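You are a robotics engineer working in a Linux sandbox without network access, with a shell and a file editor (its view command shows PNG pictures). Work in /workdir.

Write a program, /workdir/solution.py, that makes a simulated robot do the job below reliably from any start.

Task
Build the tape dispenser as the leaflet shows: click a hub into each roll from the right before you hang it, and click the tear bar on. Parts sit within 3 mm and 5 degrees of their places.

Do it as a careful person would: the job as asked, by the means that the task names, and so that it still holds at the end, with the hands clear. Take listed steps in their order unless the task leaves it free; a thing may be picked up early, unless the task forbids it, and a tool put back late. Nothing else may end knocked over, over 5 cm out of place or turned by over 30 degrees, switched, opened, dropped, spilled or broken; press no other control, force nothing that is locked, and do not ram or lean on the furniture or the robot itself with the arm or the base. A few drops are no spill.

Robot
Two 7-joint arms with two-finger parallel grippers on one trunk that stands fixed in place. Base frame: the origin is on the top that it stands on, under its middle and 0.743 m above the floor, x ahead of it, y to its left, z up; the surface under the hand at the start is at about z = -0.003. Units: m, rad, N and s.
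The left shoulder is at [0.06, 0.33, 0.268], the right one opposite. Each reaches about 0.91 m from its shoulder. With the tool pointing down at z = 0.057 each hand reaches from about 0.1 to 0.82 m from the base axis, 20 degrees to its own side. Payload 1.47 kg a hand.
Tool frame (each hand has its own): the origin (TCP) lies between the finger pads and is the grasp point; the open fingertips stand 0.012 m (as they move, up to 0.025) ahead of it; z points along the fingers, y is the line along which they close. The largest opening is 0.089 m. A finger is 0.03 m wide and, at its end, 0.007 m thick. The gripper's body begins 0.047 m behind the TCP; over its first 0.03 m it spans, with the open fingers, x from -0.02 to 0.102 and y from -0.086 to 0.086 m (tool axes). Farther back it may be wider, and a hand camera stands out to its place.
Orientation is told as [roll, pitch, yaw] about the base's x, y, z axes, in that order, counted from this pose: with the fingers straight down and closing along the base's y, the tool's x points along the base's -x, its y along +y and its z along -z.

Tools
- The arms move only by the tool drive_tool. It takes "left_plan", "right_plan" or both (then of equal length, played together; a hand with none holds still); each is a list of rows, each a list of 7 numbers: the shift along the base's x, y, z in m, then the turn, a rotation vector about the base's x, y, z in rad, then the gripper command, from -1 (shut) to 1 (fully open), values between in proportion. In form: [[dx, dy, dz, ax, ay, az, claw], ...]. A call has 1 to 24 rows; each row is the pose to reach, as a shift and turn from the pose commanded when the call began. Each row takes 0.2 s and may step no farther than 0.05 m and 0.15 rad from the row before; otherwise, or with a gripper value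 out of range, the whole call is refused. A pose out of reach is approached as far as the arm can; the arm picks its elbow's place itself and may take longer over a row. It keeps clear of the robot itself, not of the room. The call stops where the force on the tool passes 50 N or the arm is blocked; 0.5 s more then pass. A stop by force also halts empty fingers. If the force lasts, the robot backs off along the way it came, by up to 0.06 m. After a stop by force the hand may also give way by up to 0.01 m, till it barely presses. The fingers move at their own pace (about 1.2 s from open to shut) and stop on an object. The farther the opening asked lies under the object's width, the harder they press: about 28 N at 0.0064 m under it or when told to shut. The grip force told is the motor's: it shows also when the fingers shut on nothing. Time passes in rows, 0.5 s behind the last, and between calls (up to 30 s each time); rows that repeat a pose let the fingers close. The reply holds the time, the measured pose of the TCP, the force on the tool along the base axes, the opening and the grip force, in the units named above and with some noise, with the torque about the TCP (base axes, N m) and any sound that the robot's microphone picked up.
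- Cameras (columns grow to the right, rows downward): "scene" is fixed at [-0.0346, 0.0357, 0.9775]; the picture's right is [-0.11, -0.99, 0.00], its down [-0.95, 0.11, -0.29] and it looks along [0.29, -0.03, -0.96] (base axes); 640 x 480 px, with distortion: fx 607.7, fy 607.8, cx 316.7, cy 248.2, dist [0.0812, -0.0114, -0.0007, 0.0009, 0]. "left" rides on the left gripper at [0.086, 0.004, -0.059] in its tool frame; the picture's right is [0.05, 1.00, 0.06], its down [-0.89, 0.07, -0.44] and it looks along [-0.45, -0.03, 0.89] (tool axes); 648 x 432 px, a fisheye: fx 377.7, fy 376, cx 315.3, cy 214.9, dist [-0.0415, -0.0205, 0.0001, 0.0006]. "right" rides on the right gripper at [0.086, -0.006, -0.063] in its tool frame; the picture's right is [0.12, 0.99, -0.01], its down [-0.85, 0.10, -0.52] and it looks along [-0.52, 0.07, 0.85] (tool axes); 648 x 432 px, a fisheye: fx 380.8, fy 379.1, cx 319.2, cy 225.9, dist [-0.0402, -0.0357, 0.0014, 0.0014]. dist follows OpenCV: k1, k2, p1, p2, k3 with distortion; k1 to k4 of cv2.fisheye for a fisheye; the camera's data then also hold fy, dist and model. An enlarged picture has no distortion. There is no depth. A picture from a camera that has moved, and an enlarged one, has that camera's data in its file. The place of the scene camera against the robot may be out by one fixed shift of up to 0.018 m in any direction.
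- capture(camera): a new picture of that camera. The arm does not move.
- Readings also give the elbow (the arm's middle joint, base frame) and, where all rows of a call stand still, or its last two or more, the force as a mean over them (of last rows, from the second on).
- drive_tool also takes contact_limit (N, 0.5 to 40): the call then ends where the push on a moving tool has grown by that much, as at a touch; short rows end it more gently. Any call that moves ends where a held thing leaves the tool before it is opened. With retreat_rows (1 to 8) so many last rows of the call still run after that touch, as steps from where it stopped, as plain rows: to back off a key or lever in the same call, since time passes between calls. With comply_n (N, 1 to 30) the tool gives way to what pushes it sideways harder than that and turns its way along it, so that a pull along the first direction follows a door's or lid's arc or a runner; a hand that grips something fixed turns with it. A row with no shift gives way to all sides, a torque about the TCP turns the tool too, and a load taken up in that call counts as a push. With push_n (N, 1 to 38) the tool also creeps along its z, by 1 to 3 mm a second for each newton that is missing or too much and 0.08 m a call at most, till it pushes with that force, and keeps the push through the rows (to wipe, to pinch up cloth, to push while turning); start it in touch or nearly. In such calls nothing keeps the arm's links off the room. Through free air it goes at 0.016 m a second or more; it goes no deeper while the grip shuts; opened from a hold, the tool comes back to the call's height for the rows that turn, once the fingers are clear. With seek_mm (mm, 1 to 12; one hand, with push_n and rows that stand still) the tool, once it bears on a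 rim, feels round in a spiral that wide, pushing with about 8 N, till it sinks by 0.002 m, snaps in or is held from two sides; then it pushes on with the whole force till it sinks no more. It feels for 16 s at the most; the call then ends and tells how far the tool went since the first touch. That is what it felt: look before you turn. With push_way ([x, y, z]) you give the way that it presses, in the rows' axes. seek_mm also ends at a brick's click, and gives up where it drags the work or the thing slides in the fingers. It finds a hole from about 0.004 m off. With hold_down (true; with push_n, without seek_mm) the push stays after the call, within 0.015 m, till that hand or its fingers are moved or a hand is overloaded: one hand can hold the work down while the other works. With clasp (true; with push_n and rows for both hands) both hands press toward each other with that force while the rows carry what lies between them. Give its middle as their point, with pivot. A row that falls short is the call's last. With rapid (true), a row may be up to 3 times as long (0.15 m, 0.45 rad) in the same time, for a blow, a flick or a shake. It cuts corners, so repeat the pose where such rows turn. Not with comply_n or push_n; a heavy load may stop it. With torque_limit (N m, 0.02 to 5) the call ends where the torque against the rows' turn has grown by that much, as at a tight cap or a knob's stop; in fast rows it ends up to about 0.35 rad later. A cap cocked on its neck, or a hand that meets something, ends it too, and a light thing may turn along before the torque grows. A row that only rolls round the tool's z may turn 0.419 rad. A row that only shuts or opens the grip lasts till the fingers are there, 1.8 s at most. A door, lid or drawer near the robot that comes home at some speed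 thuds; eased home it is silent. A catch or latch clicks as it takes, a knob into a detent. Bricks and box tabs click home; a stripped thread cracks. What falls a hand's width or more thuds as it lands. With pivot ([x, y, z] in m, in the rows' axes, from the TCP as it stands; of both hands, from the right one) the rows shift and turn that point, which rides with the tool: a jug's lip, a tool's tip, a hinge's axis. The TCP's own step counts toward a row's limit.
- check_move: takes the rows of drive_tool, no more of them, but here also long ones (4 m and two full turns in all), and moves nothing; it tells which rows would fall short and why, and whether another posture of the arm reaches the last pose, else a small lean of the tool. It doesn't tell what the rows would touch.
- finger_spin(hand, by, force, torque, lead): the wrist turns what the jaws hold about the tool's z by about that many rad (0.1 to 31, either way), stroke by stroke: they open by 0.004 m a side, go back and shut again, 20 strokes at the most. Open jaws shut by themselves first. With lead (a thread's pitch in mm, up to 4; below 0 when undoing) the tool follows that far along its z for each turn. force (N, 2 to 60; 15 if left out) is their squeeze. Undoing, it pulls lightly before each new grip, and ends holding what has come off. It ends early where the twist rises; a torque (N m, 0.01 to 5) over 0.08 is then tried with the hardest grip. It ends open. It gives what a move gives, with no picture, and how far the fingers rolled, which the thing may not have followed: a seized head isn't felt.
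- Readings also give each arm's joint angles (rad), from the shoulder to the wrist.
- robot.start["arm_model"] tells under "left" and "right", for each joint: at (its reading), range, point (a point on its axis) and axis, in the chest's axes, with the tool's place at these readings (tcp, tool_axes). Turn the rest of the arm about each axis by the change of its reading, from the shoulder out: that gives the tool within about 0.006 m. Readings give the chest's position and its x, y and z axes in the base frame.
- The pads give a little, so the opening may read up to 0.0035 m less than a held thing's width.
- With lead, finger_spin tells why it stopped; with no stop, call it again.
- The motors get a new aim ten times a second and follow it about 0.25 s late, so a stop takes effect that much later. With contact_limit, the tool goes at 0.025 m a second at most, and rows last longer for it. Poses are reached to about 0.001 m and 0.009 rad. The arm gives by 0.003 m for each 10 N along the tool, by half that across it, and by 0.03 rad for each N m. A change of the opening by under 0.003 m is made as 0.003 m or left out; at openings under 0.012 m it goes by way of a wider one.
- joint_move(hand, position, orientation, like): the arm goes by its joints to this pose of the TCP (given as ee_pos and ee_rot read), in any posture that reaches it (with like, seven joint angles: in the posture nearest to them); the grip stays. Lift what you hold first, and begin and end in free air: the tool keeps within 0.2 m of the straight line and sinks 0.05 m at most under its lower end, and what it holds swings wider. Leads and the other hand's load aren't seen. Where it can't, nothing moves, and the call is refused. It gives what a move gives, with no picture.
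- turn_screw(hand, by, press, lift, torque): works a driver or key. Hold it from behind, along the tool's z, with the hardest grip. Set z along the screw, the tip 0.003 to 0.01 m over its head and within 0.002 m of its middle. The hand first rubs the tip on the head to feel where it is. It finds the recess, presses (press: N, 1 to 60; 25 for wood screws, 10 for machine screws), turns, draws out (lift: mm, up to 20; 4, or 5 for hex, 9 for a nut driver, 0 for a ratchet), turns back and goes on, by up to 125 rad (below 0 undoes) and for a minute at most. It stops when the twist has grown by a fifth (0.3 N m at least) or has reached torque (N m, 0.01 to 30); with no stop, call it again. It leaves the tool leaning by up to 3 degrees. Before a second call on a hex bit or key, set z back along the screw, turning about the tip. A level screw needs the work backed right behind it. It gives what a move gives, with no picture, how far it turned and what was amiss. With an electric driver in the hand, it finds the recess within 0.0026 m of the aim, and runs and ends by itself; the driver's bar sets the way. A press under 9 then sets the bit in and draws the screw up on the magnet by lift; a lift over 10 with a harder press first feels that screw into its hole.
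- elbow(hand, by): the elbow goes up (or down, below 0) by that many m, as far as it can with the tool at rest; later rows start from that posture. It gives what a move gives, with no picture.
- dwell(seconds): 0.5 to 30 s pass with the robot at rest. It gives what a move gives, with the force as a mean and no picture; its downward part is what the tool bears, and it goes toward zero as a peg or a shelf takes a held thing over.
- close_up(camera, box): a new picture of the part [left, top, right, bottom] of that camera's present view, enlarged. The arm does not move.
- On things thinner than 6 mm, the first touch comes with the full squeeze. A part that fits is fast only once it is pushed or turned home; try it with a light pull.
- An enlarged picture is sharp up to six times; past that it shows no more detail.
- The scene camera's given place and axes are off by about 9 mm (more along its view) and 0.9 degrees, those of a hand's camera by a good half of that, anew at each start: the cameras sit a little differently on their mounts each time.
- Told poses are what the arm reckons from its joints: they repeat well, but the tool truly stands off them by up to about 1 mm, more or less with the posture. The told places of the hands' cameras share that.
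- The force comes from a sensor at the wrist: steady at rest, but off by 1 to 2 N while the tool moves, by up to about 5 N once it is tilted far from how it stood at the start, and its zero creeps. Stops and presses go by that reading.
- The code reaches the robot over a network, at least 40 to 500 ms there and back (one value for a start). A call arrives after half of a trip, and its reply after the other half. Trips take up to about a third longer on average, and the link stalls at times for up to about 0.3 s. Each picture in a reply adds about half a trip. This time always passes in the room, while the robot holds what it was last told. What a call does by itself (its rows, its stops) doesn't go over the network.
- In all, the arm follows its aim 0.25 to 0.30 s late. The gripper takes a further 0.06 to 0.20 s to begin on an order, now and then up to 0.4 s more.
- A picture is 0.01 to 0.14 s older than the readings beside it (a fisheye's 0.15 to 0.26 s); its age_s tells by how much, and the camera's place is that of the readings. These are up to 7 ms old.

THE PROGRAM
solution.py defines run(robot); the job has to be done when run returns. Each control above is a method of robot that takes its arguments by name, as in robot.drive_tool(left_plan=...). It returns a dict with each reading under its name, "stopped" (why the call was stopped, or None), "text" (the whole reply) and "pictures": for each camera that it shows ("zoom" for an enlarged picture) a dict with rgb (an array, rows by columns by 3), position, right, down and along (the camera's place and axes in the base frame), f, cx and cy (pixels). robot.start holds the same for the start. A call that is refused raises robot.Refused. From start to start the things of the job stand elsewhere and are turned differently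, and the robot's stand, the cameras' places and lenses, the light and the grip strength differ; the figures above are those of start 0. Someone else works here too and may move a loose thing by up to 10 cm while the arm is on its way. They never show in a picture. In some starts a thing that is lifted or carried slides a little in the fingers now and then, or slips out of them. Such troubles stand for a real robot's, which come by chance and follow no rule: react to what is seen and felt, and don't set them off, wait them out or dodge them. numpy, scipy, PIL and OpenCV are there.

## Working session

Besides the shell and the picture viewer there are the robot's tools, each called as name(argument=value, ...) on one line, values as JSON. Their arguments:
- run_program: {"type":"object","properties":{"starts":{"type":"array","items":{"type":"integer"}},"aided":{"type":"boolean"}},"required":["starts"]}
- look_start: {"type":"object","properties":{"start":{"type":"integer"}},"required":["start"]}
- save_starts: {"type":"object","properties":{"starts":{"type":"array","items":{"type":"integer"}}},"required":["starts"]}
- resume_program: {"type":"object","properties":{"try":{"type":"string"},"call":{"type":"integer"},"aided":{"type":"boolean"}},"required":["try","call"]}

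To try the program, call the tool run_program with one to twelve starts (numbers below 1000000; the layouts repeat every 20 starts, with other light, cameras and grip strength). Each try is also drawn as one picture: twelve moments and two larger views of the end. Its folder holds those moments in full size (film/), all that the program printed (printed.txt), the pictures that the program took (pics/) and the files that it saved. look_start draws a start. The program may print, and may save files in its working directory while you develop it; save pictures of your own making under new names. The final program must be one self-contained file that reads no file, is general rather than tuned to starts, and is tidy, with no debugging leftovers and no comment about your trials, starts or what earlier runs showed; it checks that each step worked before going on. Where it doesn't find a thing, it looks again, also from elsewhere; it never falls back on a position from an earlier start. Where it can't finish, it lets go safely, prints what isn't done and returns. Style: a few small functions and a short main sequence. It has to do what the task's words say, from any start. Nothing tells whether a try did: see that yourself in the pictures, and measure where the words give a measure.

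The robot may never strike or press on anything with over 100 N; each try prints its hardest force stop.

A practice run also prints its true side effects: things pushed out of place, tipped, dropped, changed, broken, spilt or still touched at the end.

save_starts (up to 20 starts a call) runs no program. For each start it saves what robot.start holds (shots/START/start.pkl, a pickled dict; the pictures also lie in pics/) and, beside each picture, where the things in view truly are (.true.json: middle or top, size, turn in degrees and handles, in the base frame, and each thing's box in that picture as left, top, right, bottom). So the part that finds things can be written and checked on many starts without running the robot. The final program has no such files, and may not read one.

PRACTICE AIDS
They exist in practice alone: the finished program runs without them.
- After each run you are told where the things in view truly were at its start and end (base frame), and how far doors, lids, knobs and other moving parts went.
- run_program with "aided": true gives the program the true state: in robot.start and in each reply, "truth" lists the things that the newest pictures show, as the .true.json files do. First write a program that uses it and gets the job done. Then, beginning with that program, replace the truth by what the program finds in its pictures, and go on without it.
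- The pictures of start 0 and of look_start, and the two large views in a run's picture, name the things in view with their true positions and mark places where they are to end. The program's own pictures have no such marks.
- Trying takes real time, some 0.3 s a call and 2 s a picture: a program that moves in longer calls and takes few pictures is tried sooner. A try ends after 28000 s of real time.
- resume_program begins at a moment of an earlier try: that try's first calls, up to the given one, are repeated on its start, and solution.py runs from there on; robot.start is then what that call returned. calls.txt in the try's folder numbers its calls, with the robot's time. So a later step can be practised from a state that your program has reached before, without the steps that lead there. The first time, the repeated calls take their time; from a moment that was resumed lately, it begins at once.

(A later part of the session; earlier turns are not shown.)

```bash
cd /workdir && wc -l src/*.py && cat build.sh && cat src/1_shapes.py src/2_vision.py
```

```text
  366 src/1_shapes.py
  277 src/2_vision.py
  144 src/3_hand.py
  178 src/4_bench.py
  201 src/5_planning.py
  174 src/6_handling.py
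  196 src/7_job.py
   50 src/dbg.py
   42 src/t_hub.py
    7 src/t_look.py
    7 src/t_press.py
   28 src/t_reach.py
   17 src/t_run.py
   13 src/t_survey.py
 1700 total
#!/bin/bash
# usage: build.sh extra files...   (dev build with logging)
cat src/[1-9]_*.py "$@" src/dbg.py > solution.py
"""Builds the tape dispenser as its leaflet shows.

Parts are found by laying models of their edges over the hand cameras' pictures, again just
before each grip and each insertion. Poses are 4x4 matrices in m. The parts' own measures are
in mm at nominal size; the kit's true size is measured on its base.
"""
from contextlib import suppress
from copy import copy
from dataclasses import dataclass, replace
from functools import lru_cache
from itertools import product

import cv2
import numpy as np
from numpy import pi
from numpy.linalg import inv, norm
from scipy.spatial import Delaunay
from scipy.spatial.distance import cdist
from scipy.spatial.transform import Rotation

MM = 0.001
X, Y, Z = np.eye(3)
DOWN = np.diag([-1.0, 1.0, -1.0])
SIDES = 1, -1
WIDE_OPEN = 0.089
TRIES = 8


class Setback(Exception):
    """A step did not work; it may be tried again after a new look."""


# ---------------------------------------------------------------- geometry

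def turn(vector):
    return Rotation.from_rotvec(vector).as_matrix()


def rotvec(matrix):
    return Rotation.from_matrix(matrix).as_rotvec()


def wrap(angle):
    return (angle + pi) % (2 * pi) - pi


def pose(place=(0, 0, 0), axes=np.eye(3)):
    matrix = np.eye(4)
    matrix[:3, :3], matrix[:3, 3] = axes, place
    return matrix


def apply(matrix, points):
    return points @ matrix[:3, :3].T + matrix[:3, 3]


BACK, HALF_TURN = pose(-0.07 * Z), pose(axes=turn(pi * Z))


def raised(matrix, height):
    return pose(Z * height) @ matrix


def rigid(matrix):
    """A pose without the size that it may include."""
    return matrix @ pose(axes=np.eye(3) / norm(matrix[:3, 0]))


def direction(vector):
    return vector / max(norm(vector), 1e-9)


def excess(value, limit):
    return np.maximum(0, value - limit)


def overstep(value, limit, unit):
    """A cost that grows steeply once the value is past its limit."""
    return np.sum((excess(value, limit) / unit) ** 2)


def swing(start, end):
    """Rotation vector of the shortest turn from one direction to another."""
    axis = np.cross(start, end)
    return direction(axis) * np.arctan2(norm(axis), start @ end)


def lean_and_yaw(tool):
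    lean = swing(-Z, tool[:3, 2])
    ahead = -turn(-lean) @ tool[:3, 0]
    return lean, np.arctan2(ahead[1], ahead[0])


def grid(*spans):
    return np.stack(np.meshgrid(*spans), -1).reshape(-1, len(spans))


def span(reach, step):
    return np.arange(-int(reach / step), int(reach / step) + 1) * step


# ---------------------------------------------------------------- models

def loft(rings):
    """Corners and outward triangles of the closed skin over a stack of flat rings."""
    rings = np.array(rings, float)
    levels, count, _ = rings.shape
    this = np.arange(count)
    after = (this + 1) % count
    band = np.r_[np.c_[this, after, after + count], np.c_[this, after + count, this + count]]
    faces = np.vstack([band + level * count for level in range(levels - 1)])
    if np.allclose(rings[0], rings[-1]):
        faces %= (levels - 1) * count
    else:
        flat = np.float32(np.delete(rings[0], np.ptp(rings[0], axis=0).argmin(), 1))
        cap = np.sort([face for face in Delaunay(flat).simplices
                       if cv2.pointPolygonTest(flat, flat[face].mean(0).tolist(), False) > 0])
        faces = np.vstack([faces, cap[:, ::-1], cap + (levels - 1) * count])
    corners = rings.reshape(-1, 3)
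    return corners, faces if np.linalg.det(corners[faces]).sum() > 0 else faces[:, ::-1]


def prism(outline, axis, start, end):
    return loft([np.insert(np.array(outline, float), axis, level, 1) for level in (start, end)])


def lathe(profile, axis=0, centre=(0, 0), sides=32):
    angles = np.arange(sides) * 2 * pi / sides
    circle = np.c_[np.cos(angles), np.sin(angles)]
    return loft([np.insert(radius * circle + centre, axis, level, 1) for level, radius in profile])


def oblong(half_u, half_v, radius=0, centre=(0, 0)):
    arc = np.linspace(0, pi / 2, 5 if radius else 1)
    return np.vstack([np.c_[u * (half_u - radius) + radius * np.cos(arc + k * pi / 2),
                            v * (half_v - radius) + radius * np.sin(arc + k * pi / 2)]
                      for k, (u, v) in enumerate([(1, 1), (-1, 1), (-1, -1), (1, -1)])]) + centre


def mirrored(half, middle=0):
    return [(middle + u, v) for u, v in half] + [(middle - u, v) for u, v in half[::-1]]


class Shape:
    """A union of solids, with points strung along its edges. Its trim has another colour."""

    def __init__(self, solids, spacing=1.5, trim=()):
        last_plain = sum(len(corners) for corners, _ in solids)
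        solids = [*solids, *trim]
        firsts = np.cumsum([0] + [len(corners) for corners, _ in solids])
        faces = np.vstack([own + first for (_, own), first in zip(solids, firsts)])
        self.corners = np.vstack([corners for corners, _ in solids]) * MM
        self.boxes = [(corners.min(0) * MM, corners.max(0) * MM) for corners, _ in solids]
        self.radius = norm(self.corners, axis=1).max()
        self.triangles = self.corners[faces]
        normals = np.cross(*(self.triangles[:, k] - self.triangles[:, 0] for k in (1, 2)))
        normals /= norm(normals, axis=1, keepdims=True) + 1e-18
        owner = {(face[k - 1], face[k]): i for i, face in enumerate(faces) for k in range(3)}
        rows, in_trim, run = [], [], 0
        for (a, b), left in owner.items():
            right = owner.get((b, a), left)
            if a < b and normals[left] @ normals[right] < 0.9999:
                edge = self.corners[b] - self.corners[a]
                count, run = divmod(run + norm(edge) / (spacing * MM), 1)
                rows += [(self.corners[a] + edge * (k + 0.5) / count, edge / norm(edge),
                          normals[left], normals[right]) for k in range(int(count))]
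                in_trim += [a >= last_plain] * int(count)
        self.points, self.ways, self.left, self.right = np.array(rows).transpose(1, 0, 2)
        self.trim = np.array(in_trim)
        self.sharp = (self.left * self.right).sum(1) < 0.8

    def distance(self, points):
        """Roughly how near the nearest of the points comes, up to 0.02 m; below 0 inside."""
        points = points[norm(points, axis=1) < self.radius + 0.02]
        return min(np.maximum(low - points, points - high).max(1).min(initial=0.02)
                   for low, high in self.boxes)


def fingertip(opening):
    """How far the fingertips stand ahead of the TCP; they swing on 55 mm links."""
    return np.sqrt(0.0547 ** 2 - (opening / 2 - 0.0095) ** 2) - 0.030


@lru_cache(maxsize=None)
def gripper(opening_mm):
    """The room that fingers, palm, camera and wrist take up, in the tool frame."""
    half, tip = opening_mm / 2, fingertip(opening_mm * MM) / MM
    solids = [prism(oblong(20, 50), 2, -77, -47), prism(oblong(17, 20, 0, (86, 0)), 2, -85, -45),
              prism(oblong(39, 60), 2, -150, -77), prism(oblong(10, 17, 0, (-46, 0)), 2, -128, -77),
              prism(oblong(45, 45), 2, -290, -150)]
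    link = [(half + 1, tip - 40), (half + 19, tip - 40), (62 + half * 0.55, -60), (half / 3, -60)]
    for side in (1, -1):
        solids += [prism(oblong(15.5, 4, 0, (0, side * (half + 4))), 2, tip - 45, tip),
                   prism(oblong(9, 3.5, 0, (0, side * (half + 11))), 2, tip - 45, tip - 13),
                   prism(np.array(link) * (side, 1), 0, -18, 18)]
    return Shape(solids, 4)


@dataclass(eq=False)
class Grip:
    """A way to hold a part, in the part's frame."""
    closing: np.ndarray
    approach: np.ndarray
    tips: tuple          # the point between the fingertips
    width: float
    gap: float = 5       # room left by each finger on the way in
    cost: float = 0
    then: tuple = ()     # if it is unfit for setting the part in: the other hand's grips for taking over

    @property
    def passes(self):
        return 1 + self.then[0].passes if self.then else 0

    def spun(self, angle):
        closing, approach, tips = np.array([self.closing, self.approach, self.tips]) @ turn(X * angle)
        return replace(self, closing=closing, approach=approach, tips=tips)

    def tool(self, scale):
        place = np.array(self.tips) * MM * scale - self.approach * fingertip(self.width * MM * scale)
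        return pose(place, np.c_[np.cross(self.closing, self.approach), self.closing, self.approach])

    def opening(self, scale):
        return min(WIDE_OPEN, (self.width * scale + 2 * self.gap) * MM)


def tilted(*grips, least=-0.75, most=0.75, rise=0):
    """The grips, each also with the hand leaning away from its camera's side, or toward it (below 0).
    With rise, the leaning fingers reach no deeper than upright ones."""
    return tuple(replace(grip, approach=turn(grip.closing * tilt) @ grip.approach,
                         tips=grip.tips - grip.approach * rise * abs(np.sin(tilt)),
                         cost=grip.cost + abs(tilt) + tilt ** 2)
                 for grip in grips for tilt in np.arange(least, most + 0.1, 0.25))


@dataclass(eq=False)
class Kind:
    """A sort of part. Its frame is that of the built dispenser: x right, y back, z up."""
    name: str
    shape: Shape
    colour: str
    ups: tuple = (Z,)         # the axes that can point up while it lies about
    cradles: tuple = ()       # heights over the table at which its tray holds it level
    round: bool = False       # alike all round x
    reversible: bool = False  # alike after half a turn about z
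    entry: float = 0          # how far it slides into its seat
    guided: float = 6.5       # how near its seat it has to come to be sure of it
    grips: tuple = ()


FINGERTIPS = Kind("fingertips", Shape(
    [prism(outline, 1, side * inner, side * outer) for side in (1, -1)
     for outline, inner, outer in [(oblong(14.7, 21, 2.9, (0.7, -11.2)), 44.5, 47.3),
                                   (oblong(14.7, 26, 4.1, (0.7, -13.7)), 47.3, 52.4)]], 1), "black")
FINGER_ROOTS = Shape([prism(outline, 1, side * inner, side * 60) for side in (1, -1)
                      for outline, inner in [(oblong(16, 25, 0, (0, -26)), 51.5),
                                             (oblong(19, 12, 0, (0, -38)), 43)]], 10)

SLOTS = (-64.45, -22.15, 22.15, 64.45)
SLOT_Y, FORK_Y, PIN_Y, BASE_HEIGHT = 38.2, -32.2, -73.4, 18
FORK = mirrored([(12, 0), (12, 30.3), (7.5, 30.3), (4.6, 25.5), (4.6, 18.2)], FORK_Y)
BASE = Kind("base", Shape(
    [prism(oblong(90, 90, 8), 2, -BASE_HEIGHT, 0)]
    + [prism(oblong(4.3, 30.35, 0, (x, SLOT_Y)), 2, 0, 0.01) for x in SLOTS]
    + [prism(FORK, 0, x - 2.9, x + 2.9) for x in (-74.4, 74.4)], 3,
    [lathe([(0, 2.9), (11.3, 2.9), (12.3, 1.9)], 2, (x, PIN_Y), 16) for x in (-60.3, 60.3)]), "dark")
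LEAFLET = Kind("leaflet", Shape([prism(oblong(210, 147.3), 2, -2, 0)], 6), "grey")

PLATE_OUTLINE = mirrored([(28, -37.5), (30, -34.5), (30, -26.4), (40.1, -26.4), (40.1, 18.5),
                          (20.4, 37.5), (9, 37.5), (5.6, 31.9), (5.6, 18.2)])
PLATE_GRIPS = tilted(*[Grip(Y, -Z, (x, 0, -12), 80, cost=abs(x) / 20) for x in (0, 7, -7)],
                     Grip(X, -Z, (0, 0, 8), 8, cost=1.5))
PLATE = Kind(
    "side plate", Shape([prism(PLATE_OUTLINE, 0, -4, 4)]), "red", (Z, X), reversible=True, entry=11,
    grips=(*PLATE_GRIPS, *[Grip(Y, side * X, (side * 2.8, 0, -8), 80, then=PLATE_GRIPS) for side in SIDES]))
ROLLER = Kind(
    "guide roller", Shape([lathe([(-80.8, 4), (-69.3, 4), (-69.3, 8.07), (69.3, 8.07), (69.3, 4),
                                  (80.8, 4)], sides=24)], 2),
    "grey", cradles=(14,), round=True, reversible=True, entry=12,
    grips=tilted(Grip(Y, -Z, (0, 0, -13), 16), Grip(Y, -Z, (0, 0, -6.5), 16, cost=0.5), rise=13))
BAR_TOP = 9.2
BAR_GRIPS = tilted(Grip(Y, -Z, (0, 0, -11), 18), rise=13)
BAR = Kind(
    "tear bar", Shape([prism(oblong(75.2, 8.8, 3.5), 2, -14.5, BAR_TOP)], 2,
                      [prism(oblong(68.2, 1.2), 2, BAR_TOP, 14.3)]),
    "blue", (Z, Y), reversible=True, entry=12,
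    grips=BAR_GRIPS + tilted(*[Grip(Z, side * Y, (end * 44, side * 7, 0), 29, then=BAR_GRIPS)
                               for side, end in product(SIDES, SIDES)], rise=13))

HUB_PROFILE = np.array([(-28.3, 5.05), (-14.1, 5.05), (-14.1, 13), (-10, 15.75), (10, 15.75),
                        (10, 21.4), (15.2, 21.4), (15.2, 5.05), (28.3, 5.05)])
HUB_FLANGE = 15.2
HUB_HOME = 2.5   # from a roll's middle to its hub's
HUB_GRIPS = (tilted(Grip(-Y, -Z, (22, 0, -10), 43), least=-0.5, most=0)
             + tilted(Grip(Y, -Z, (22, 0, -10), 43, cost=0.5), least=0, most=0.5))
HUB = Kind(
    "hub", Shape([lathe(HUB_PROFILE)], 1),
    "grey", (turn(Y * 0.275) @ Z, turn(Y * -0.89) @ Z), (11,), round=True, entry=28,
    grips=(*HUB_GRIPS, *[Grip(side * Y, -Z, (-14, 0, -9), 31.5, then=HUB_GRIPS).spun(pi * 7 / 9) for side in SIDES]))

TAPE, CORE = (lathe([(-12.5, inner), (-12.5, outer), (12.5, outer), (12.5, inner), (-12.5, inner)], sides=40)
              for inner, outer in ((18.4, 40), (16.4, 18.1)))
BY_RIM = tuple(replace(grip, tips=12 * grip.approach + 2 * X) for grip in
               tilted(Grip(-Y, -Z, 0, 80), least=-0.25) + tilted(Grip(Y, -Z, 0, 80, cost=0.7)))
BY_FACES = tuple(Grip(side * X, -Z, (0, 0, 23.5), 25, cost=0.5).spun(pi * 5 / 6) for side in SIDES)
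RELAY = tuple(replace(grip, then=BY_RIM) for grip in BY_FACES)


def roll_grips(by_faces):
    """A roll that lies flat is lifted along its axis, and taken over by its faces."""
    flat = [Grip(side * Y, face * X, (face * 8, 0, 0), 80, then=by_faces) for side, face in product(SIDES, SIDES)]
    return *BY_RIM, *by_faces, *[grip.spun(pi * 5 / 6) for grip in flat]


YELLOW, SILVER = (Kind(name, Shape([TAPE], 1.5, [CORE]), colour, (Z, X), round=True, entry=55, guided=12,
                       grips=roll_grips(RELAY))
                  for name, colour in (("yellow roll", "yellow"), ("silver roll", "grey")))
WITH_HUB = {kind: replace(kind, shape=Shape([TAPE], 1.5, [CORE, lathe(HUB_PROFILE + (HUB_HOME, 0))]),
                          ups=(Z, turn(Y * 1.21) @ Z, turn(Y * -1.09) @ Z), grips=roll_grips(BY_FACES + RELAY))
            for kind in (YELLOW, SILVER)}


class Part:
    def __init__(self, kind):
        self.kind, self.name, self.scale = kind, kind.name, 1.0
        self.carrier = None   # the hand that holds it, or the base once it is set in
        self.local = None     # its pose on its carrier or else in the room; None while unknown
        self.grip = None
        self.source = None    # the tool's pose when it was taken up
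        self.last_place = None

    @property
    def pose(self):
        return self.local if self.carrier is None else self.carrier.pose @ self.local
< truncated lines 353-375 >
...rip.opening(self.scale))))

    def alikes(self, place=None):
        """The poses in which the part looks just the same."""
        place = self.pose if place is None else place
        level = np.arctan2(-place[2, 1], place[2, 2])
        rolls = level + np.arange(36) * pi / 18 if self.kind.round else [0]
        return [place @ pose(axes=turn(X * roll) @ turn(Z * flip))
                for roll in rolls for flip in (0, pi)[:1 + self.kind.reversible]]


# ---------------------------------------------------------------- seeing

def colour_mask(image, colour):
    hue, saturation, value = cv2.split(cv2.cvtColor(image, cv2.COLOR_RGB2HSV))
    usual = np.median(value)
    if colour == "red":
        return ((hue > 325) | (hue < 22)) & (saturation > 0.42) & (value > 12)
    if colour == "blue":
        return (hue > 195) & (hue < 250) & (saturation > 0.35) & (value > 25)
    if colour == "yellow":
        return (hue > 42) & (hue < 85) & (saturation > 0.4) & (value > 35)
    if colour == "black":
        return value < 0.45 * usual
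    if colour == "dark":
        return (value < 1.5 * usual) & ((saturation < 0.4) | (value < 30))
    return (saturation < 0.4) & (value > 0.6 * usual)


class View:
    """An enlarged picture of a hand camera, with the hand's state when it was taken."""

    def __init__(self, picture, hand):
        self.image = cv2.GaussianBlur(np.float32(picture["rgb"]), (0, 0), 0.9)
        self.focal = picture["f"]
        self.centre = np.array([picture["cx"], picture["cy"]]) - 0.5
        self.size = np.array(self.image.shape[1::-1])
        self.hand = hand
        self.tool = camera_pose(picture) @ inv(hand.told_mount)
        self.grippers = [apply(each.pose, gripper(round(each.opening / MM)).triangles)
                         for each in (hand, hand.mate)]
        self.masks = {}

    @property
    def from_world(self):
        return inv(self.tool @ self.hand.mount)

    def pixels(self, points):
        return points[..., :2] / np.maximum(points[..., 2:], 0.002) * self.focal + self.centre

    def cells(self, pixels):
        cells = np.clip(pixels + 0.5, 0, self.size - 1).astype(int)
        return cells[..., 1], cells[..., 0]

    def mask(self, colour):
        if colour not in self.masks:
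            self.masks[colour] = colour_mask(self.image * self.hand.balance, colour)
        return self.masks[colour]

    def blind(self):
        """Where the hand itself fills the picture, and the picture's border."""
        blind = np.pad(np.zeros(self.size[::-1] - 2, np.uint8), 1, constant_values=1)
        for triangle in apply(self.from_world, np.vstack(self.grippers)):
            if triangle[:, 2].min() > 0.025:
                cv2.fillConvexPoly(blind, np.int32(self.pixels(triangle)), 1)
        return blind > 0

    def borders(self, colour):
        """For 16 outward directions: how far each pixel is from an edge with the colour inside."""
        bright = np.sqrt(self.image * 255)
        du, dv = (cv2.Sobel(bright, cv2.CV_32F, *order) for order in ((1, 0), (0, 1)))
        rows, columns = np.nonzero(cv2.Canny(np.uint8(bright), 18, 36, L2gradient=True))
        du, dv = du[rows, columns], dv[rows, columns]
        angle = np.arctan2(2 * (du * dv).sum(1), (du * du - dv * dv).sum(1)) / 2
        maps = []
        for way in np.arange(16) * pi / 8:
            inside = self.cells(np.c_[columns - 2.5 * np.cos(way), rows - 2.5 * np.sin(way)])
            chosen = (abs(np.sin(angle - way)) < 0.35) & self.mask(colour)[inside]
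            blank = np.ones(self.image.shape[:2], np.uint8)
            blank[rows[chosen], columns[chosen]] = 0
            maps.append(np.minimum(cv2.distanceTransform(blank, cv2.DIST_L2, 3), 1000))
        return np.array(maps)

    def edges_near(self, pixels, normals, reach):
        """Offset along each normal to the likeliest edge, and how clear that edge is."""
        steps = np.arange(-int(reach) - 2, int(reach) + 3)
        lines = pixels[:, None] + steps[:, None] * normals[:, None]
        sideways = (normals[:, ::-1] * (1, -1))[:, None]
        profile = sum(cv2.remap(self.image, np.float32(lines + side * sideways), None, cv2.INTER_LINEAR,
                                borderMode=cv2.BORDER_REPLICATE) for side in (-2, 0, 2)) / 3
        slope = norm(profile[:, 2:] - profile[:, :-2], axis=2)
        before, here, after = slope[:, :-2], slope[:, 1:-1], slope[:, 2:]
        contrast = here ** 2 / (profile[:, 2:-2].mean(2) + 10)
        clarity = ((here >= before) & (here > after) & (contrast > 0.1)) * contrast / (contrast + 1)
        best = np.arange(len(pixels)), (clarity * np.exp(-(steps[2:-2] / reach) ** 2)).argmax(1)
        fraction = 0.5 * (before - after)[best] / np.minimum((before - 2 * here + after)[best], -1e-6)
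        return steps[2:-2][best[1]] + np.clip(fraction, -1, 1), clarity[best]


def camera_pose(picture):
    axes = np.c_[picture["right"], picture["down"], picture["along"]]
    return pose(picture["position"], turn(rotvec(axes)))


def hidden(points, triangles):
    """Which points lie behind one of the triangles, all in the camera's frame."""
    facing = inv(triangles[np.linalg.det(triangles) < -1e-13]).transpose(0, 2, 1)
    shares = (np.float32(facing).reshape(-1, 3) @ np.float32(points).T).reshape(len(facing), 3, -1)
    return ((shares.min(1) > 0) & (shares.sum(1) > 1.004)).any(0)


def outline(view, shape, to_camera, screens=None):
    """Which of a shape's edge points face the camera, their pixels and normals, and which of them
    lie on its rim. With screens (triangles), only those that the picture really shows."""
    eye = shape.points - inv(to_camera)[:3, 3]
    left, right = (np.einsum("ij,ij->i", normals, eye) < 0 for normals in (shape.left, shape.right))
    chosen = np.flatnonzero((left != right) | (left & shape.sharp))
    if screens is not None:
        points = apply(to_camera, shape.points[chosen])
        inside = (abs(view.pixels(points) - view.size / 2) < view.size / 2 - 5).all(1)
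        chosen = chosen[inside & ~hidden(points, np.vstack([apply(to_camera, shape.triangles), screens]))]
    points = shape.points[chosen]
    pixels = view.pixels(apply(to_camera, points))
    ways = view.pixels(apply(to_camera, points + MM * shape.ways[chosen])) - pixels
    normals = ways[:, ::-1] * (-1, 1) / (norm(ways, axis=1, keepdims=True) + 1e-12)
    return chosen, pixels, normals * np.where(left[chosen], 1, -1)[:, None], (left != right)[chosen]


class Guess:
    """A pose to be refined, and how far its shift, turn and size may be off."""

    def __init__(self, first, shift, angle, size=()):
        self.first = first
        self.spread = np.r_[np.ones(3) * shift, np.ones(3) * angle, size] + 1e-7
        self.change = np.zeros(len(self.spread))

    def pose(self, extra=0):
        change = self.change + extra
        return pose(self.first[:3, 3] + change[:3],
                    turn(change[3:6]) @ self.first[:3, :3] * (1 + change[6:].sum()))


@dataclass
class Sight:
    """A thing in one picture, with the guesses that lead from its frame to the camera's."""
    view: View
    kind: Kind
    camera: Guess
    place: Guess
    offset: np.ndarray    # where it sits on what is placed
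    screens: np.ndarray   # triangles that may hide it

    def to_camera(self, extra=None):
        camera, place = (0, 0) if extra is None else (extra[:6], extra[6:])
        return self.camera.pose(camera) @ self.place.pose(place) @ self.offset

    def equations(self, reach):
        """Linear equations for the changes of the guesses that lay the thing on the edges seen."""
        view, now, count = self.view, self.to_camera(), 6 + len(self.place.change)
        chosen, pixels, normals, _ = outline(view, self.kind.shape, now, self.screens)
        points = self.kind.shape.points[chosen]
        if not len(points):
            return np.zeros((0, count)), np.zeros(0), np.zeros(0), 1
        reach = np.clip(reach * view.focal / norm(now[:3, 3]), 2.5, 30)
        slopes = [((view.pixels(apply(self.to_camera(extra), points)) - pixels) * normals).sum(1) * 1e6
                  for extra in np.eye(count) * 1e-6]
        return np.array(slopes).T, *view.edges_near(pixels, normals, reach), reach / 4

    def support(self):
        """How many points of the thing's rim the picture bears out, and how many should show."""
        view, shape, to_camera = self.view, self.kind.shape, self.to_camera()
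        chosen, pixels, normals, rim = outline(view, shape, to_camera, self.screens)
        chosen, pixels, normals = chosen[rim], pixels[rim], normals[rim]
        if not rim.any():
            return 0, 0
        tolerance = max(1.0, 0.8 * MM * view.focal / norm(to_camera[:3, 3]))
        offsets, clarity = view.edges_near(pixels, normals, 2 + 1.5 * tolerance)
        coloured = view.mask(self.kind.colour)[view.cells(pixels - 2.5 * normals)] | shape.trim[chosen]
        hits = (abs(offsets) < tolerance) * (clarity > 0.15) * (0.3 + 0.7 * coloured)
        return worth(normals) @ hits * len(hits), len(hits)


def refine(sights, reach=4 * MM):
    """Changes the guesses so that the things lie on the pictures' edges; gives each sight's support."""
    guesses = list(dict.fromkeys(guess for sight in sights for guess in (sight.camera, sight.place)))
    stiffness = np.concatenate([guess.spread for guess in guesses]) ** -2
    ends = np.cumsum([len(guess.spread) for guess in guesses])
    slots = dict(zip(guesses, np.split(np.arange(ends[-1]), ends)))
    for share in (1, 0.7, 0.45, 0.3, 0.2, 0.15):
        equations = [sight.equations(reach * share) for sight in sights]
        step = np.zeros(len(stiffness))
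        for _ in range(6):
            matrix = np.diag(stiffness)
            pull = -stiffness * np.concatenate([guess.change for guess in guesses])
            for sight, (slopes, offsets, clarity, tolerance) in zip(sights, equations):
                own = np.r_[slots[sight.camera], slots[sight.place]]
                weighted = slopes.T * clarity / (1 + ((offsets - slopes @ step[own]) / tolerance) ** 2) ** 2
                matrix[np.ix_(own, own)] += weighted @ slopes
                pull[own] += weighted @ offsets
            step = np.linalg.solve(matrix, pull)
        for guess in guesses:
            guess.change += step[slots[guess]]
    return np.array([sight.support() for sight in sights])


def worth(normals):
    """Weights for points of a rim that give a long part's short ends their due."""
    weights = 1 / len(normals) + (normals @ inv(normals.T @ normals + 5 * np.eye(2)) * normals).sum(1)
    return weights / weights.sum()


def agreement(counts):
    borne_out, expected = np.reshape(counts, (-1, 2)).sum(0)
    return borne_out / (expected + 10)


def search(views, kind, turns, spots, step, count):
    """The best distinct poses of a thing, with their scores, among all turns at all spots."""
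    maps = [np.where(view.blind(), np.float32(-1), view.borders(kind.colour)) for view in views]
    if np.ptp(spots[:, 0]) > 0.1:
        spots = spots[sum(votes(view, distances, spots) for view, distances in zip(views, maps)) > 0]
    tiles = np.floor(spots[:, :2] / 0.15) @ (1, 100)
    found, best = [], []
    for axes, tile in product(turns, np.unique(tiles)):
        places = spots[tiles == tile]
        tally = np.zeros((2, len(places)))
        for view, distances in zip(views, maps):
            if len(places):
                tally += rim_hits(view, distances, kind.shape, axes, places, step)
                alive = tally[0] > 0.3 * tally[1] - 0.12
                places, tally = places[alive], tally[:, alive]
        scores = tally[0] / (tally[1] + 0.5)
        found += [(scores[k], places[k], axes) for k in np.argsort(-scores)[:30]]
    for score, place, axes in sorted(found, key=lambda item: -item[0]):
        if len(best) < count and not any(norm(place - other[:3, 3]) < 3 * step
                                         and norm(axes - other[:3, :3]) < 0.7 for _, other in best):
            best.append((score, pose(place, axes)))
    return best


def votes(view, distances, spots):
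    """For a spot in view: 1 if an edge of the right colour is near, else -2."""
    points = apply(view.from_world, spots)
    away = distances.min(0)[view.cells(view.pixels(points))]
    return (away >= 0) * np.where(away < 0.028 * view.focal / abs(points[:, 2]), 1, -2)


def rim_hits(view, distances, shape, axes, places, step):
    """For each place: the share of the shape's rim that lies on edges, and the share in view."""
    middle, from_world = places.mean(0), view.from_world
    to_camera = from_world @ pose(middle, axes)
    chosen, _, normals, rim = outline(view, shape, to_camera)
    some = np.flatnonzero(rim & ~shape.trim[chosen])
    some = some[np.searchsorted(np.cumsum(worth(normals[some])), np.linspace(0.01, 0.99, 48))]
    ways = np.rint(np.arctan2(normals[some, 1], normals[some, 0]) * 8 / pi).astype(int) % 16
    x, y, z = (np.float32(apply(to_camera, shape.points[chosen[some]])).T[:, :, None]
               + np.float32(from_world[:3, :3] @ (places - middle).T)[:, None])
    zoom = np.float32(view.focal) / np.maximum(z, 0.002)
    columns, rows = (np.clip(value * zoom + float(centre + 0.5), 0, int(size - 1)).astype(int)
                     for value, centre, size in zip((x, y), view.centre, view.size))
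    away = distances[ways[:, None], rows, columns]
    hits = np.maximum(1 - away / np.maximum(4, 2 * step * zoom), 0)
    return np.array([(hits * (away >= 0)).mean(0), (away >= 0).mean(0)])


def calibrate(hand, views):
    """Finds the camera's colour cast and, from the open fingers, how it really sits on its hand."""
    colours = np.vstack([view.image[::4, ::4].reshape(-1, 3) for view in views])
    white = colours[colours.min(1) > np.percentile(colours.min(1), 85)].mean(0)
    hand.balance = white.mean() / white
    merged = copy(views[0])
    merged.image = np.max([view.image for view in views], 0)
    merged.tool, merged.masks, merged.grippers = np.eye(4), {}, [np.zeros((0, 3, 3))]
    shifts = grid(*[span(0.018, 0.0015)] * 3)
    results = []
    for _, trial in search([merged], FINGERTIPS, [np.eye(3)], shifts, 0.0015, 4):
        camera, guess = Guess(inv(hand.mount), 0, 0), Guess(trial, 0.005, 0.01)
        screens = apply(camera.first @ trial, FINGER_ROOTS.triangles)
        for chosen, reach in (([merged], 4 * MM), (views, 1.5 * MM)):
            counts = refine([Sight(view, FINGERTIPS, camera, guess, pose(), screens) for view in chosen], reach)
        results.append((agreement(counts), guess.pose()))
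    score, fingers = max(results, key=lambda result: result[0])
    note("calibrate", hand.name, [r[0] for r in results], fingers[:3, 3] * 1000, rotvec(fingers[:3, :3]) * 1000, hand.balance)
    if score < 0.7:
        raise Setback(f"the {hand.name} camera does not show its fingers")
    hand.mount = inv(fingers @ pose(axes=turn(Y * 0.003))) @ hand.mount
```

```bash
cd /workdir && cat src/3_hand.py src/4_bench.py
```

```text
# ---------------------------------------------------------------- moving

class Hand:
    def __init__(self, robot, name):
        self.robot, self.name = robot, name
        self.side = 1 if name == "left" else -1
        self.reply = robot.start
        self.aim, self.claw = self.pose, 1.0   # what it was last told
        self.mate = None                       # the other hand
        self.snapped, self.bumps = False, 0
        model = robot.start["arm_model"][name]
        shoulder, elbow, wrist = np.array(model["point"])[[1, 3, 4]]
        self.shoulder = shoulder + robot.start["chest position"]
        self.bones = norm(elbow - shoulder), norm(wrist - elbow)
        self.crank = (wrist - model["tcp"]) @ self.pose[:3, :3]
        self.lens = robot.start["pictures"][name]
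        self.told_mount = self.mount = inv(self.pose) @ camera_pose(self.lens)
        self.balance = 1.0

    def read(self, reading):
        return np.array(self.reply[f"{self.name}_{reading}"])

    @property
    def pose(self):
        return pose(self.read("ee_pos"), Rotation.from_euler("xyz", self.read("ee_rot")).as_matrix() @ DOWN)

    @property
    def opening(self):
        return float(self.read("width"))

    def arm(self, tool):
        """Elbow, wrist and the last joint's angle at this pose, with the elbow at its highest."""
        (upper, fore), elbow = self.bones, self.shoulder + 0.3 * Z
        for _ in range(3):
            back = direction((elbow - tool[:3, 3]) @ tool[:3, :2])
            wrist = apply(tool, np.append(back * norm(self.crank[:2]), self.crank[2]))
            stretch, line = norm(wrist - self.shoulder), direction(wrist - self.shoulder)
            along = np.clip((stretch ** 2 + upper ** 2 - fore ** 2) / (2 * stretch), -upper, upper)
            elbow = self.shoulder + along * line + np.sqrt(upper ** 2 - along ** 2) * direction(Z - line[2] * line)
        return elbow, wrist, self.side * np.arctan2(-back[1], -back[0])

    def spine(self, tool):
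        """Points inside the elbow, the forearm and the hand, down to the TCP."""
        elbow, wrist, _ = self.arm(tool)
        hinge = 0.065 * direction((wrist - self.shoulder)[[1, 0, 2]] * (1, -1, 0))
        return np.vstack([elbow + hinge, elbow - hinge, (2 * elbow + wrist) / 3, (elbow + 2 * wrist) / 3, wrist,
                          apply(tool, np.outer((-0.3, -0.2, -0.1, 0), Z))])

    def strain(self, tool, opening=None):
        """A cost for poses that lean far, or come near the joints' stops, the shoulders or the trunk."""
        _, wrist, roll = self.arm(tool)
        points = apply(tool, gripper(round((opening or self.opening) / MM)).points[::5])
        gaps = cdist(points[:, :2], [self.shoulder[:2], self.mate.shoulder[:2], (0.01, 0)])
        wanted = np.where(points[:, 2:] < 0.18, (0.09, 0.09, 0.1), (0.1, 0.14, 0.02))
        return (1 + tool[2, 2] + overstep(abs(roll), 2.55, 0.2) + overstep((wanted - gaps).max(), 0, 0.01)
                + overstep(abs(norm(wrist - self.shoulder) - 0.385), 0.215, 0.018))

    def route(self, goals, step, angle):
        """Poses along straight legs through the goals, turning the way that the wrist allows."""
        def unwound(tool, about):
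            lean, yaw = lean_and_yaw(tool)
            return np.r_[tool[:3, 3], lean, about + wrap(yaw - about)]

        start, poses = unwound(self.aim, self.side * (pi + self.read("joint angles")[6])), []
        for goal in goals:
            leg = unwound(goal, start[6]) - start
            if norm(leg[:2]) > 0.08 or norm(leg[3:]) > 0.3:
                leg = unwound(goal, self.side * (pi + self.arm(goal)[2])) - start
            count = int(max(norm(leg[:3]) / step, (norm(leg[3:6]) + abs(leg[6])) / angle)) + 1
            for now in np.linspace(start, start + leg, count + 1)[1:]:
                poses.append(pose(now[:3], turn(now[3:6]) @ turn(Z * now[6]) @ DOWN))
            start = start + leg
        return poses

    def plan(self, poses):
        return {f"{self.name}_plan": [np.r_[(goal - self.aim)[:3, 3], rotvec(goal[:3, :3] @ self.aim[:3, :3].T),
                                            self.claw].tolist() for goal in poses]}

    def drive(self, poses, **options):
        """One call; False if it ended early. An arm that meets the room backs off the way it came."""
        self.reply = self.mate.reply = self.robot.drive_tool(**self.plan(poses), **options)
        self.snapped |= any(sound in str(self.reply.get("heard")) for sound in ("snap", "click"))
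        arrived = not self.reply["stopped"] and "out of reach" not in self.reply["text"]
        came, self.aim = [self.aim, *poses], poses[-1] if arrived else self.pose
        passed = np.argmin([norm(each - self.pose) for each in came])
        if "outside" in str(self.reply["stopped"]) and passed and self.bumps < TRIES:
            self.bumps += 1
            self.move(*came[passed - 1::-1][:3])
        return arrived

    def move(self, *goals, step=0.04, **options):
        """Drives through the goals; False if something stopped the hand."""
        poses = self.route(goals, step, 0.135) + [goals[-1]]
        return all(self.drive(poses[first:first + 24], **options) for first in range(0, len(poses), 24))

    def go(self, *goals, **options):
        """A move through free air, which has to arrive."""
        if not self.move(*goals, **options):
            raise Setback(f"the {self.name} hand did not arrive: {self.reply['stopped'] or 'out of reach'}")
        if norm((self.pose - self.aim)[:3, 3]) > 0.003 and norm(self.read("ft_force")) < 4:
            self.aim = self.pose

    def sweep(self, goals):
        """A long move, with halts to lift the elbow, which would otherwise wander out sideways."""
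        poses = self.route(goals, 0.04, 0.135) + [goals[-1]]
        for first in range(0, len(poses), 14):
            if not self.drive(poses[first:first + 14]):
                raise Setback(f"the {self.name} hand did not arrive: {self.reply['stopped'] or 'out of reach'}")
            self.lift_elbow()

    def lift_elbow(self):
        for _ in range(3):
            if norm(self.read("elbow") - self.arm(self.pose)[0]) > 0.07:
                self.reply = self.robot.elbow(hand=self.name, by=0.3)

    def settle(self, goal):
        """Comes to the goal exactly. The arm ignores very small moves, so each try takes a run-up."""
        for _ in range(4):
            self.go(goal @ pose(-0.003 * Z, turn(0.03 * Z)), goal)
            self.aim = self.pose
            miss = inv(goal) @ self.pose
            if norm(miss[:3, 3]) < 0.6 * MM and norm(rotvec(miss[:3, :3])) < 0.007:
                break

    def jaws(self, opening):
        self.claw = float(np.clip(2 * opening / WIDE_OPEN - 1, -1, 1))
        self.drive([self.aim] * 3)

    def photo(self, target=None, radius=None):
        """An enlarged picture of all that the camera sees, or of a ball round the target."""
        height, width = self.lens["rgb"].shape[:2]
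        middle, half = np.array([width, height]) / 2, 0.41 * width
        if target is not None:
            way = apply(inv(self.pose @ self.mount), target)
            angles = direction(way[:2]) * np.arctan2(norm(way[:2]), way[2])
            middle = np.clip(self.lens["f"] * angles + (self.lens["cx"], self.lens["cy"]), 20, 2 * middle - 20)
            half = min(half, self.lens["f"] * np.arctan(radius / norm(way)))
        box = np.clip(np.r_[middle - half, middle + half], 0, [width, height] * 2).astype(int).tolist()
        return View(self.robot.close_up(camera=self.name, box=box)["pictures"]["zoom"], self)

    def portrait(self, part):
        return self.photo(part.pose[:3, 3], part.kind.shape.radius + 0.02)


# ---------------------------------------------------------------- knowing where things are

FOUND = 0.58   # share of a part's rim that the pictures must bear out


class Bench:
    """The hands, and where the things on the table were last seen."""

    def __init__(self, robot):
        self.hands = self.left, self.right = Hand(robot, "left"), Hand(robot, "right")
        self.left.mate, self.right.mate = self.right, self.left
        self.base, self.leaflet = Part(BASE), Part(LEAFLET)
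        self.parts = [Part(kind) for kind in [PLATE] * len(SLOTS) + [BAR, ROLLER, YELLOW, SILVER, HUB, HUB]]
        self.room = None   # a frame under the leaflet, behind the base: x to the wall, y to the left

    @property
    def unit(self):
        """The length of a nominal millimetre in this kit."""
        return MM * self.base.scale

    @property
    def table(self):
        return self.room[2, 3]

    def known(self, *but):
        return [part for part in [self.base, self.leaflet, *self.parts]
                if part.local is not None and part not in but]

    def carried_by(self, carrier):
        return [part for part in self.parts if part.carrier is carrier]

    def spare(self, kind):
        return [part for part in self.parts if part.kind is kind and part.carrier is not self.base]

    def nearest(self, part, hands):
        return min(hands, key=lambda hand: norm((hand.pose - part.pose)[:3, 3]))

    def guess(self, part, place=None):
        if part is self.base:
            return Guess(part.sized(place), (0.004, 0.004, 0.0005), (0.001, 0.001, 0.1))
        return Guess(part.sized(place), 0.004, 0.1)

    def fit(self, guesses, views, slack=0, reach=4 * MM):
        """Refines guesses for parts, with all that they carry; gives each one's support in each picture.
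        The last picture's camera keeps its place but for the slack, so the fit holds for that arm."""
        sights, members = [], {rider: part for part in guesses for rider in self.carried_by(part)}
        members.update({part: part for part in guesses})
        for view in views:
            doubt = slack if view is views[-1] else MM
            camera = Guess(view.from_world, doubt, 2 * doubt)
            for member, part in members.items():
                others = [apply(thing.sized(), thing.kind.shape.triangles) for thing in self.known(member)]
                offset = pose() if member is part else inv(part.sized()) @ member.sized()
                sights.append(Sight(view, member.kind, camera, guesses[part], offset,
                                    apply(camera.first, np.vstack(view.grippers + others))))
        return dict(zip(members, refine(sights, reach).reshape(len(views), -1, 2).transpose(1, 0, 2)))

    def best_fit(self, part, guesses, views, **options):
        """The score and pose of the guess that does best."""
        fits = [(agreement(sum(self.fit({part: guess}, views, **options).values())), guess.pose()) for guess in guesses]
        note("fits", part.name, [fit[0] for fit in fits])
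        return max(fits, key=lambda fit: fit[0], default=(0, None))

    def confirm(self, part, views, rivals=()):
        """Whether the part is about where it was, or at a rival pose; if so, its pose is brought up to date."""
        best, place = 0, None
        for count, trial in enumerate([part.pose, *rivals, *[pose(0.005 * way) @ part.pose for way in (X, Y, -X, -Y)]]):
            if count <= len(rivals) or best < 1.25 * FOUND:
                guess = self.guess(part, trial)
                counts = sum(self.fit({part: guess}, views, reach=5 * MM).values())
                note("confirm", part.name, [agreement(c) for c in counts], counts[:, 1], guess.change * 1000)
                score = agreement(counts[-1] if counts[-1, 1] > 60 else counts)
                if score > best + 0.03:
                    best, place = score, guess.pose()
        if best > 0.9 * FOUND:
            part.update(place)
        return best > 0.9 * FOUND

    def scrutinise(self, part, views, rivals=()):
        """Confirms a part in wide pictures and an enlarged one, from the nearer of the hands that took them."""
        hand = self.nearest(part, [view.hand for view in views])
        return self.confirm(part, views + [hand.portrait(part)], rivals)

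    def compare(self, parts, views):
        """Fits parts all at once, which tells how they stand to each other though the cameras are off."""
        guesses = {part: self.guess(part) for part in parts}
        counts = self.fit(guesses, views, 0.5 * MM, 3 * MM)
        note("compare", *[[[agreement(c) for c in counts[p]], counts[p][:, 1], (g.change * 1000).round(1)] for p, g in guesses.items()])
        for part, guess in guesses.items():
            part.update(guess.pose())
        return counts

    def spots(self, middle, reach, step, height):
        """Places on the table round a middle, in front of the leaflet."""
        spots = grid(span(reach[0], step) + middle[0], span(reach[1], step) + middle[1], [height])
        local = apply(inv(self.leaflet.pose), spots)
        return spots[(local[:, 2] > 0) | (abs(local[:, 0]) > 0.21)]

    def vacant(self, place, kind, *but):
        """Whether a part can be here: over the table, before the leaflet and apart from the other parts."""
        corners = apply(self.base.sized(place), kind.shape.corners)
        x, _, z = apply(inv(self.leaflet.pose), corners).T
        return (corners[:, 2].min() > self.table - 0.004 and not any((abs(x) < 0.21) & (z < -0.002))
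                and all(norm((place - part.pose)[:3, 3]) > (0.012 if kind is PLATE else 0.025)
                        for part in self.known(self.base, *but)))

    def find(self, kind, views, middle, reach, floor=4):
        """Searches for the missing parts of a kind, in their cradles or lying on this floor."""
        missing, found = [part for part in self.spare(kind) if part.pose is None], []
        if not missing:
            return
        for up, level in [(up, floor) for up in kind.ups] + [(Z, height) for height in kind.cradles]:
            rest = turn(swing(up, Z)) * self.base.scale
            height = self.table + level * self.unit - (kind.shape.corners @ rest[2]).min()
            circle = 0.01 if kind.round and up[0] == 1 else pi if kind.reversible and up[2] == 1 else 2 * pi
            turns = [turn(Z * yaw) @ rest for yaw in np.arange(0, circle, 0.0055 / kind.shape.radius)]
            found += search(views, kind, turns, self.spots(middle, reach, 0.0035, height), 0.0035, 14)
        trials = [rigid(trial) for _, trial in sorted(found, key=lambda item: -item[0])]
        for _ in range(len(missing) + 2):
            part, trials = missing[-1], [trial for trial in trials if self.vacant(trial, kind)]
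            score, place = self.best_fit(part, [self.guess(part, trial) for trial in trials[:8]], views)
            if score < 0.65 * FOUND:
                break
            rivals = [trial for trial in trials if norm((trial - place)[:3, 3]) < 0.02]
            trials = [trial for trial in trials if norm((trial - place)[:3, 3]) > 0.01]
            part.put(rigid(place))
            if not (self.scrutinise(part, views, rivals[:4]) and self.vacant(part.pose, kind, part)):
                part.put(None)
                continue
            note("found", part.name, part.pose[:3, 3], part.pose[2, :3])
            missing.pop()
            if not missing:
                break

    def find_large(self, part, views, turns, spots, step, angle, size=()):
        """Searches for the base or the leaflet; gives its pose, which includes its size."""
        trials = [trial for _, trial in search(views, part.kind, turns, spots, step, 6)]
        trials += [pose(way * step / 2) @ trial for trial in trials[:2] for way in grid(SIDES, SIDES, SIDES)]
        guesses = [Guess(trial, 0.006, angle, size) for trial in trials]
        score, place = self.best_fit(part, guesses, views, reach=1.5 * step)
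        if score < FOUND + 0.15 * (part is self.leaflet):
            raise Setback(f"the {part.name} is not to be seen")
        return place

    def find_leaflet(self, views):
        turns = [turn(Z * (yaw - pi / 2)) @ turn(X * pi / 3) for yaw in span(0.8, 0.04)]
        spots = grid(span(0.17, 0.008) + 0.57, span(0.35, 0.008), [0.127])
        self.leaflet.put(self.find_large(self.leaflet, views, turns, spots, 0.008, (0.005, 0.005, 0.03)))

    def find_base(self, views, yaws, scales, size=()):
        turns = [turn(Z * yaw) * scale for yaw in yaws for scale in scales]
        spots = self.spots((0.3, 0), (0.22, 0.3), 0.006, 0.015)
        return self.find_large(self.base, views, turns, spots, 0.006, (0.001, 0.001, 0.05), size)

    def measure_kit(self, views, first):
        """Takes the kit's size, the table's height and the room's frame from the base."""
        guess = Guess(first, 0.005, (0.001, 0.001, 0.05), 0.02)
        score, place = self.best_fit(self.base, [guess], views, reach=6 * MM)
        if score < FOUND:
            raise Setback("the base cannot be measured")
        for part in [self.base, *self.parts]:
            part.scale = norm(place[:3, 0])
        self.base.put(rigid(place))
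        room = pose(self.leaflet.pose[:3, 3], turn(swing(Y, self.leaflet.pose[:3, 0] * (-1, -1, 0))))
        self.room = room @ pose(apply(inv(room) @ place, -BASE_HEIGHT * MM * Z) * (0, 1, 1))

    def read_leaflet(self, views):
        """The rolls' kinds from left to right, as the leaflet's view from above shows them."""
        patch = grid(span(0.012, 0.002), span(0.016, 0.002) - 0.065, [0])
        left, right = (sum((view.mask("yellow") & ~view.blind())[view.cells(view.pixels(
            apply(view.from_world @ self.leaflet.pose, patch + X * x)))].mean() for view in views)
            for x in (0.128, 0.172))
        note("leaflet", left, right)
        if max(left, right) < 0.4 + 3 * min(left, right):
            raise Setback("the leaflet cannot be read")
        return (YELLOW, SILVER) if left > right else (SILVER, YELLOW)
```

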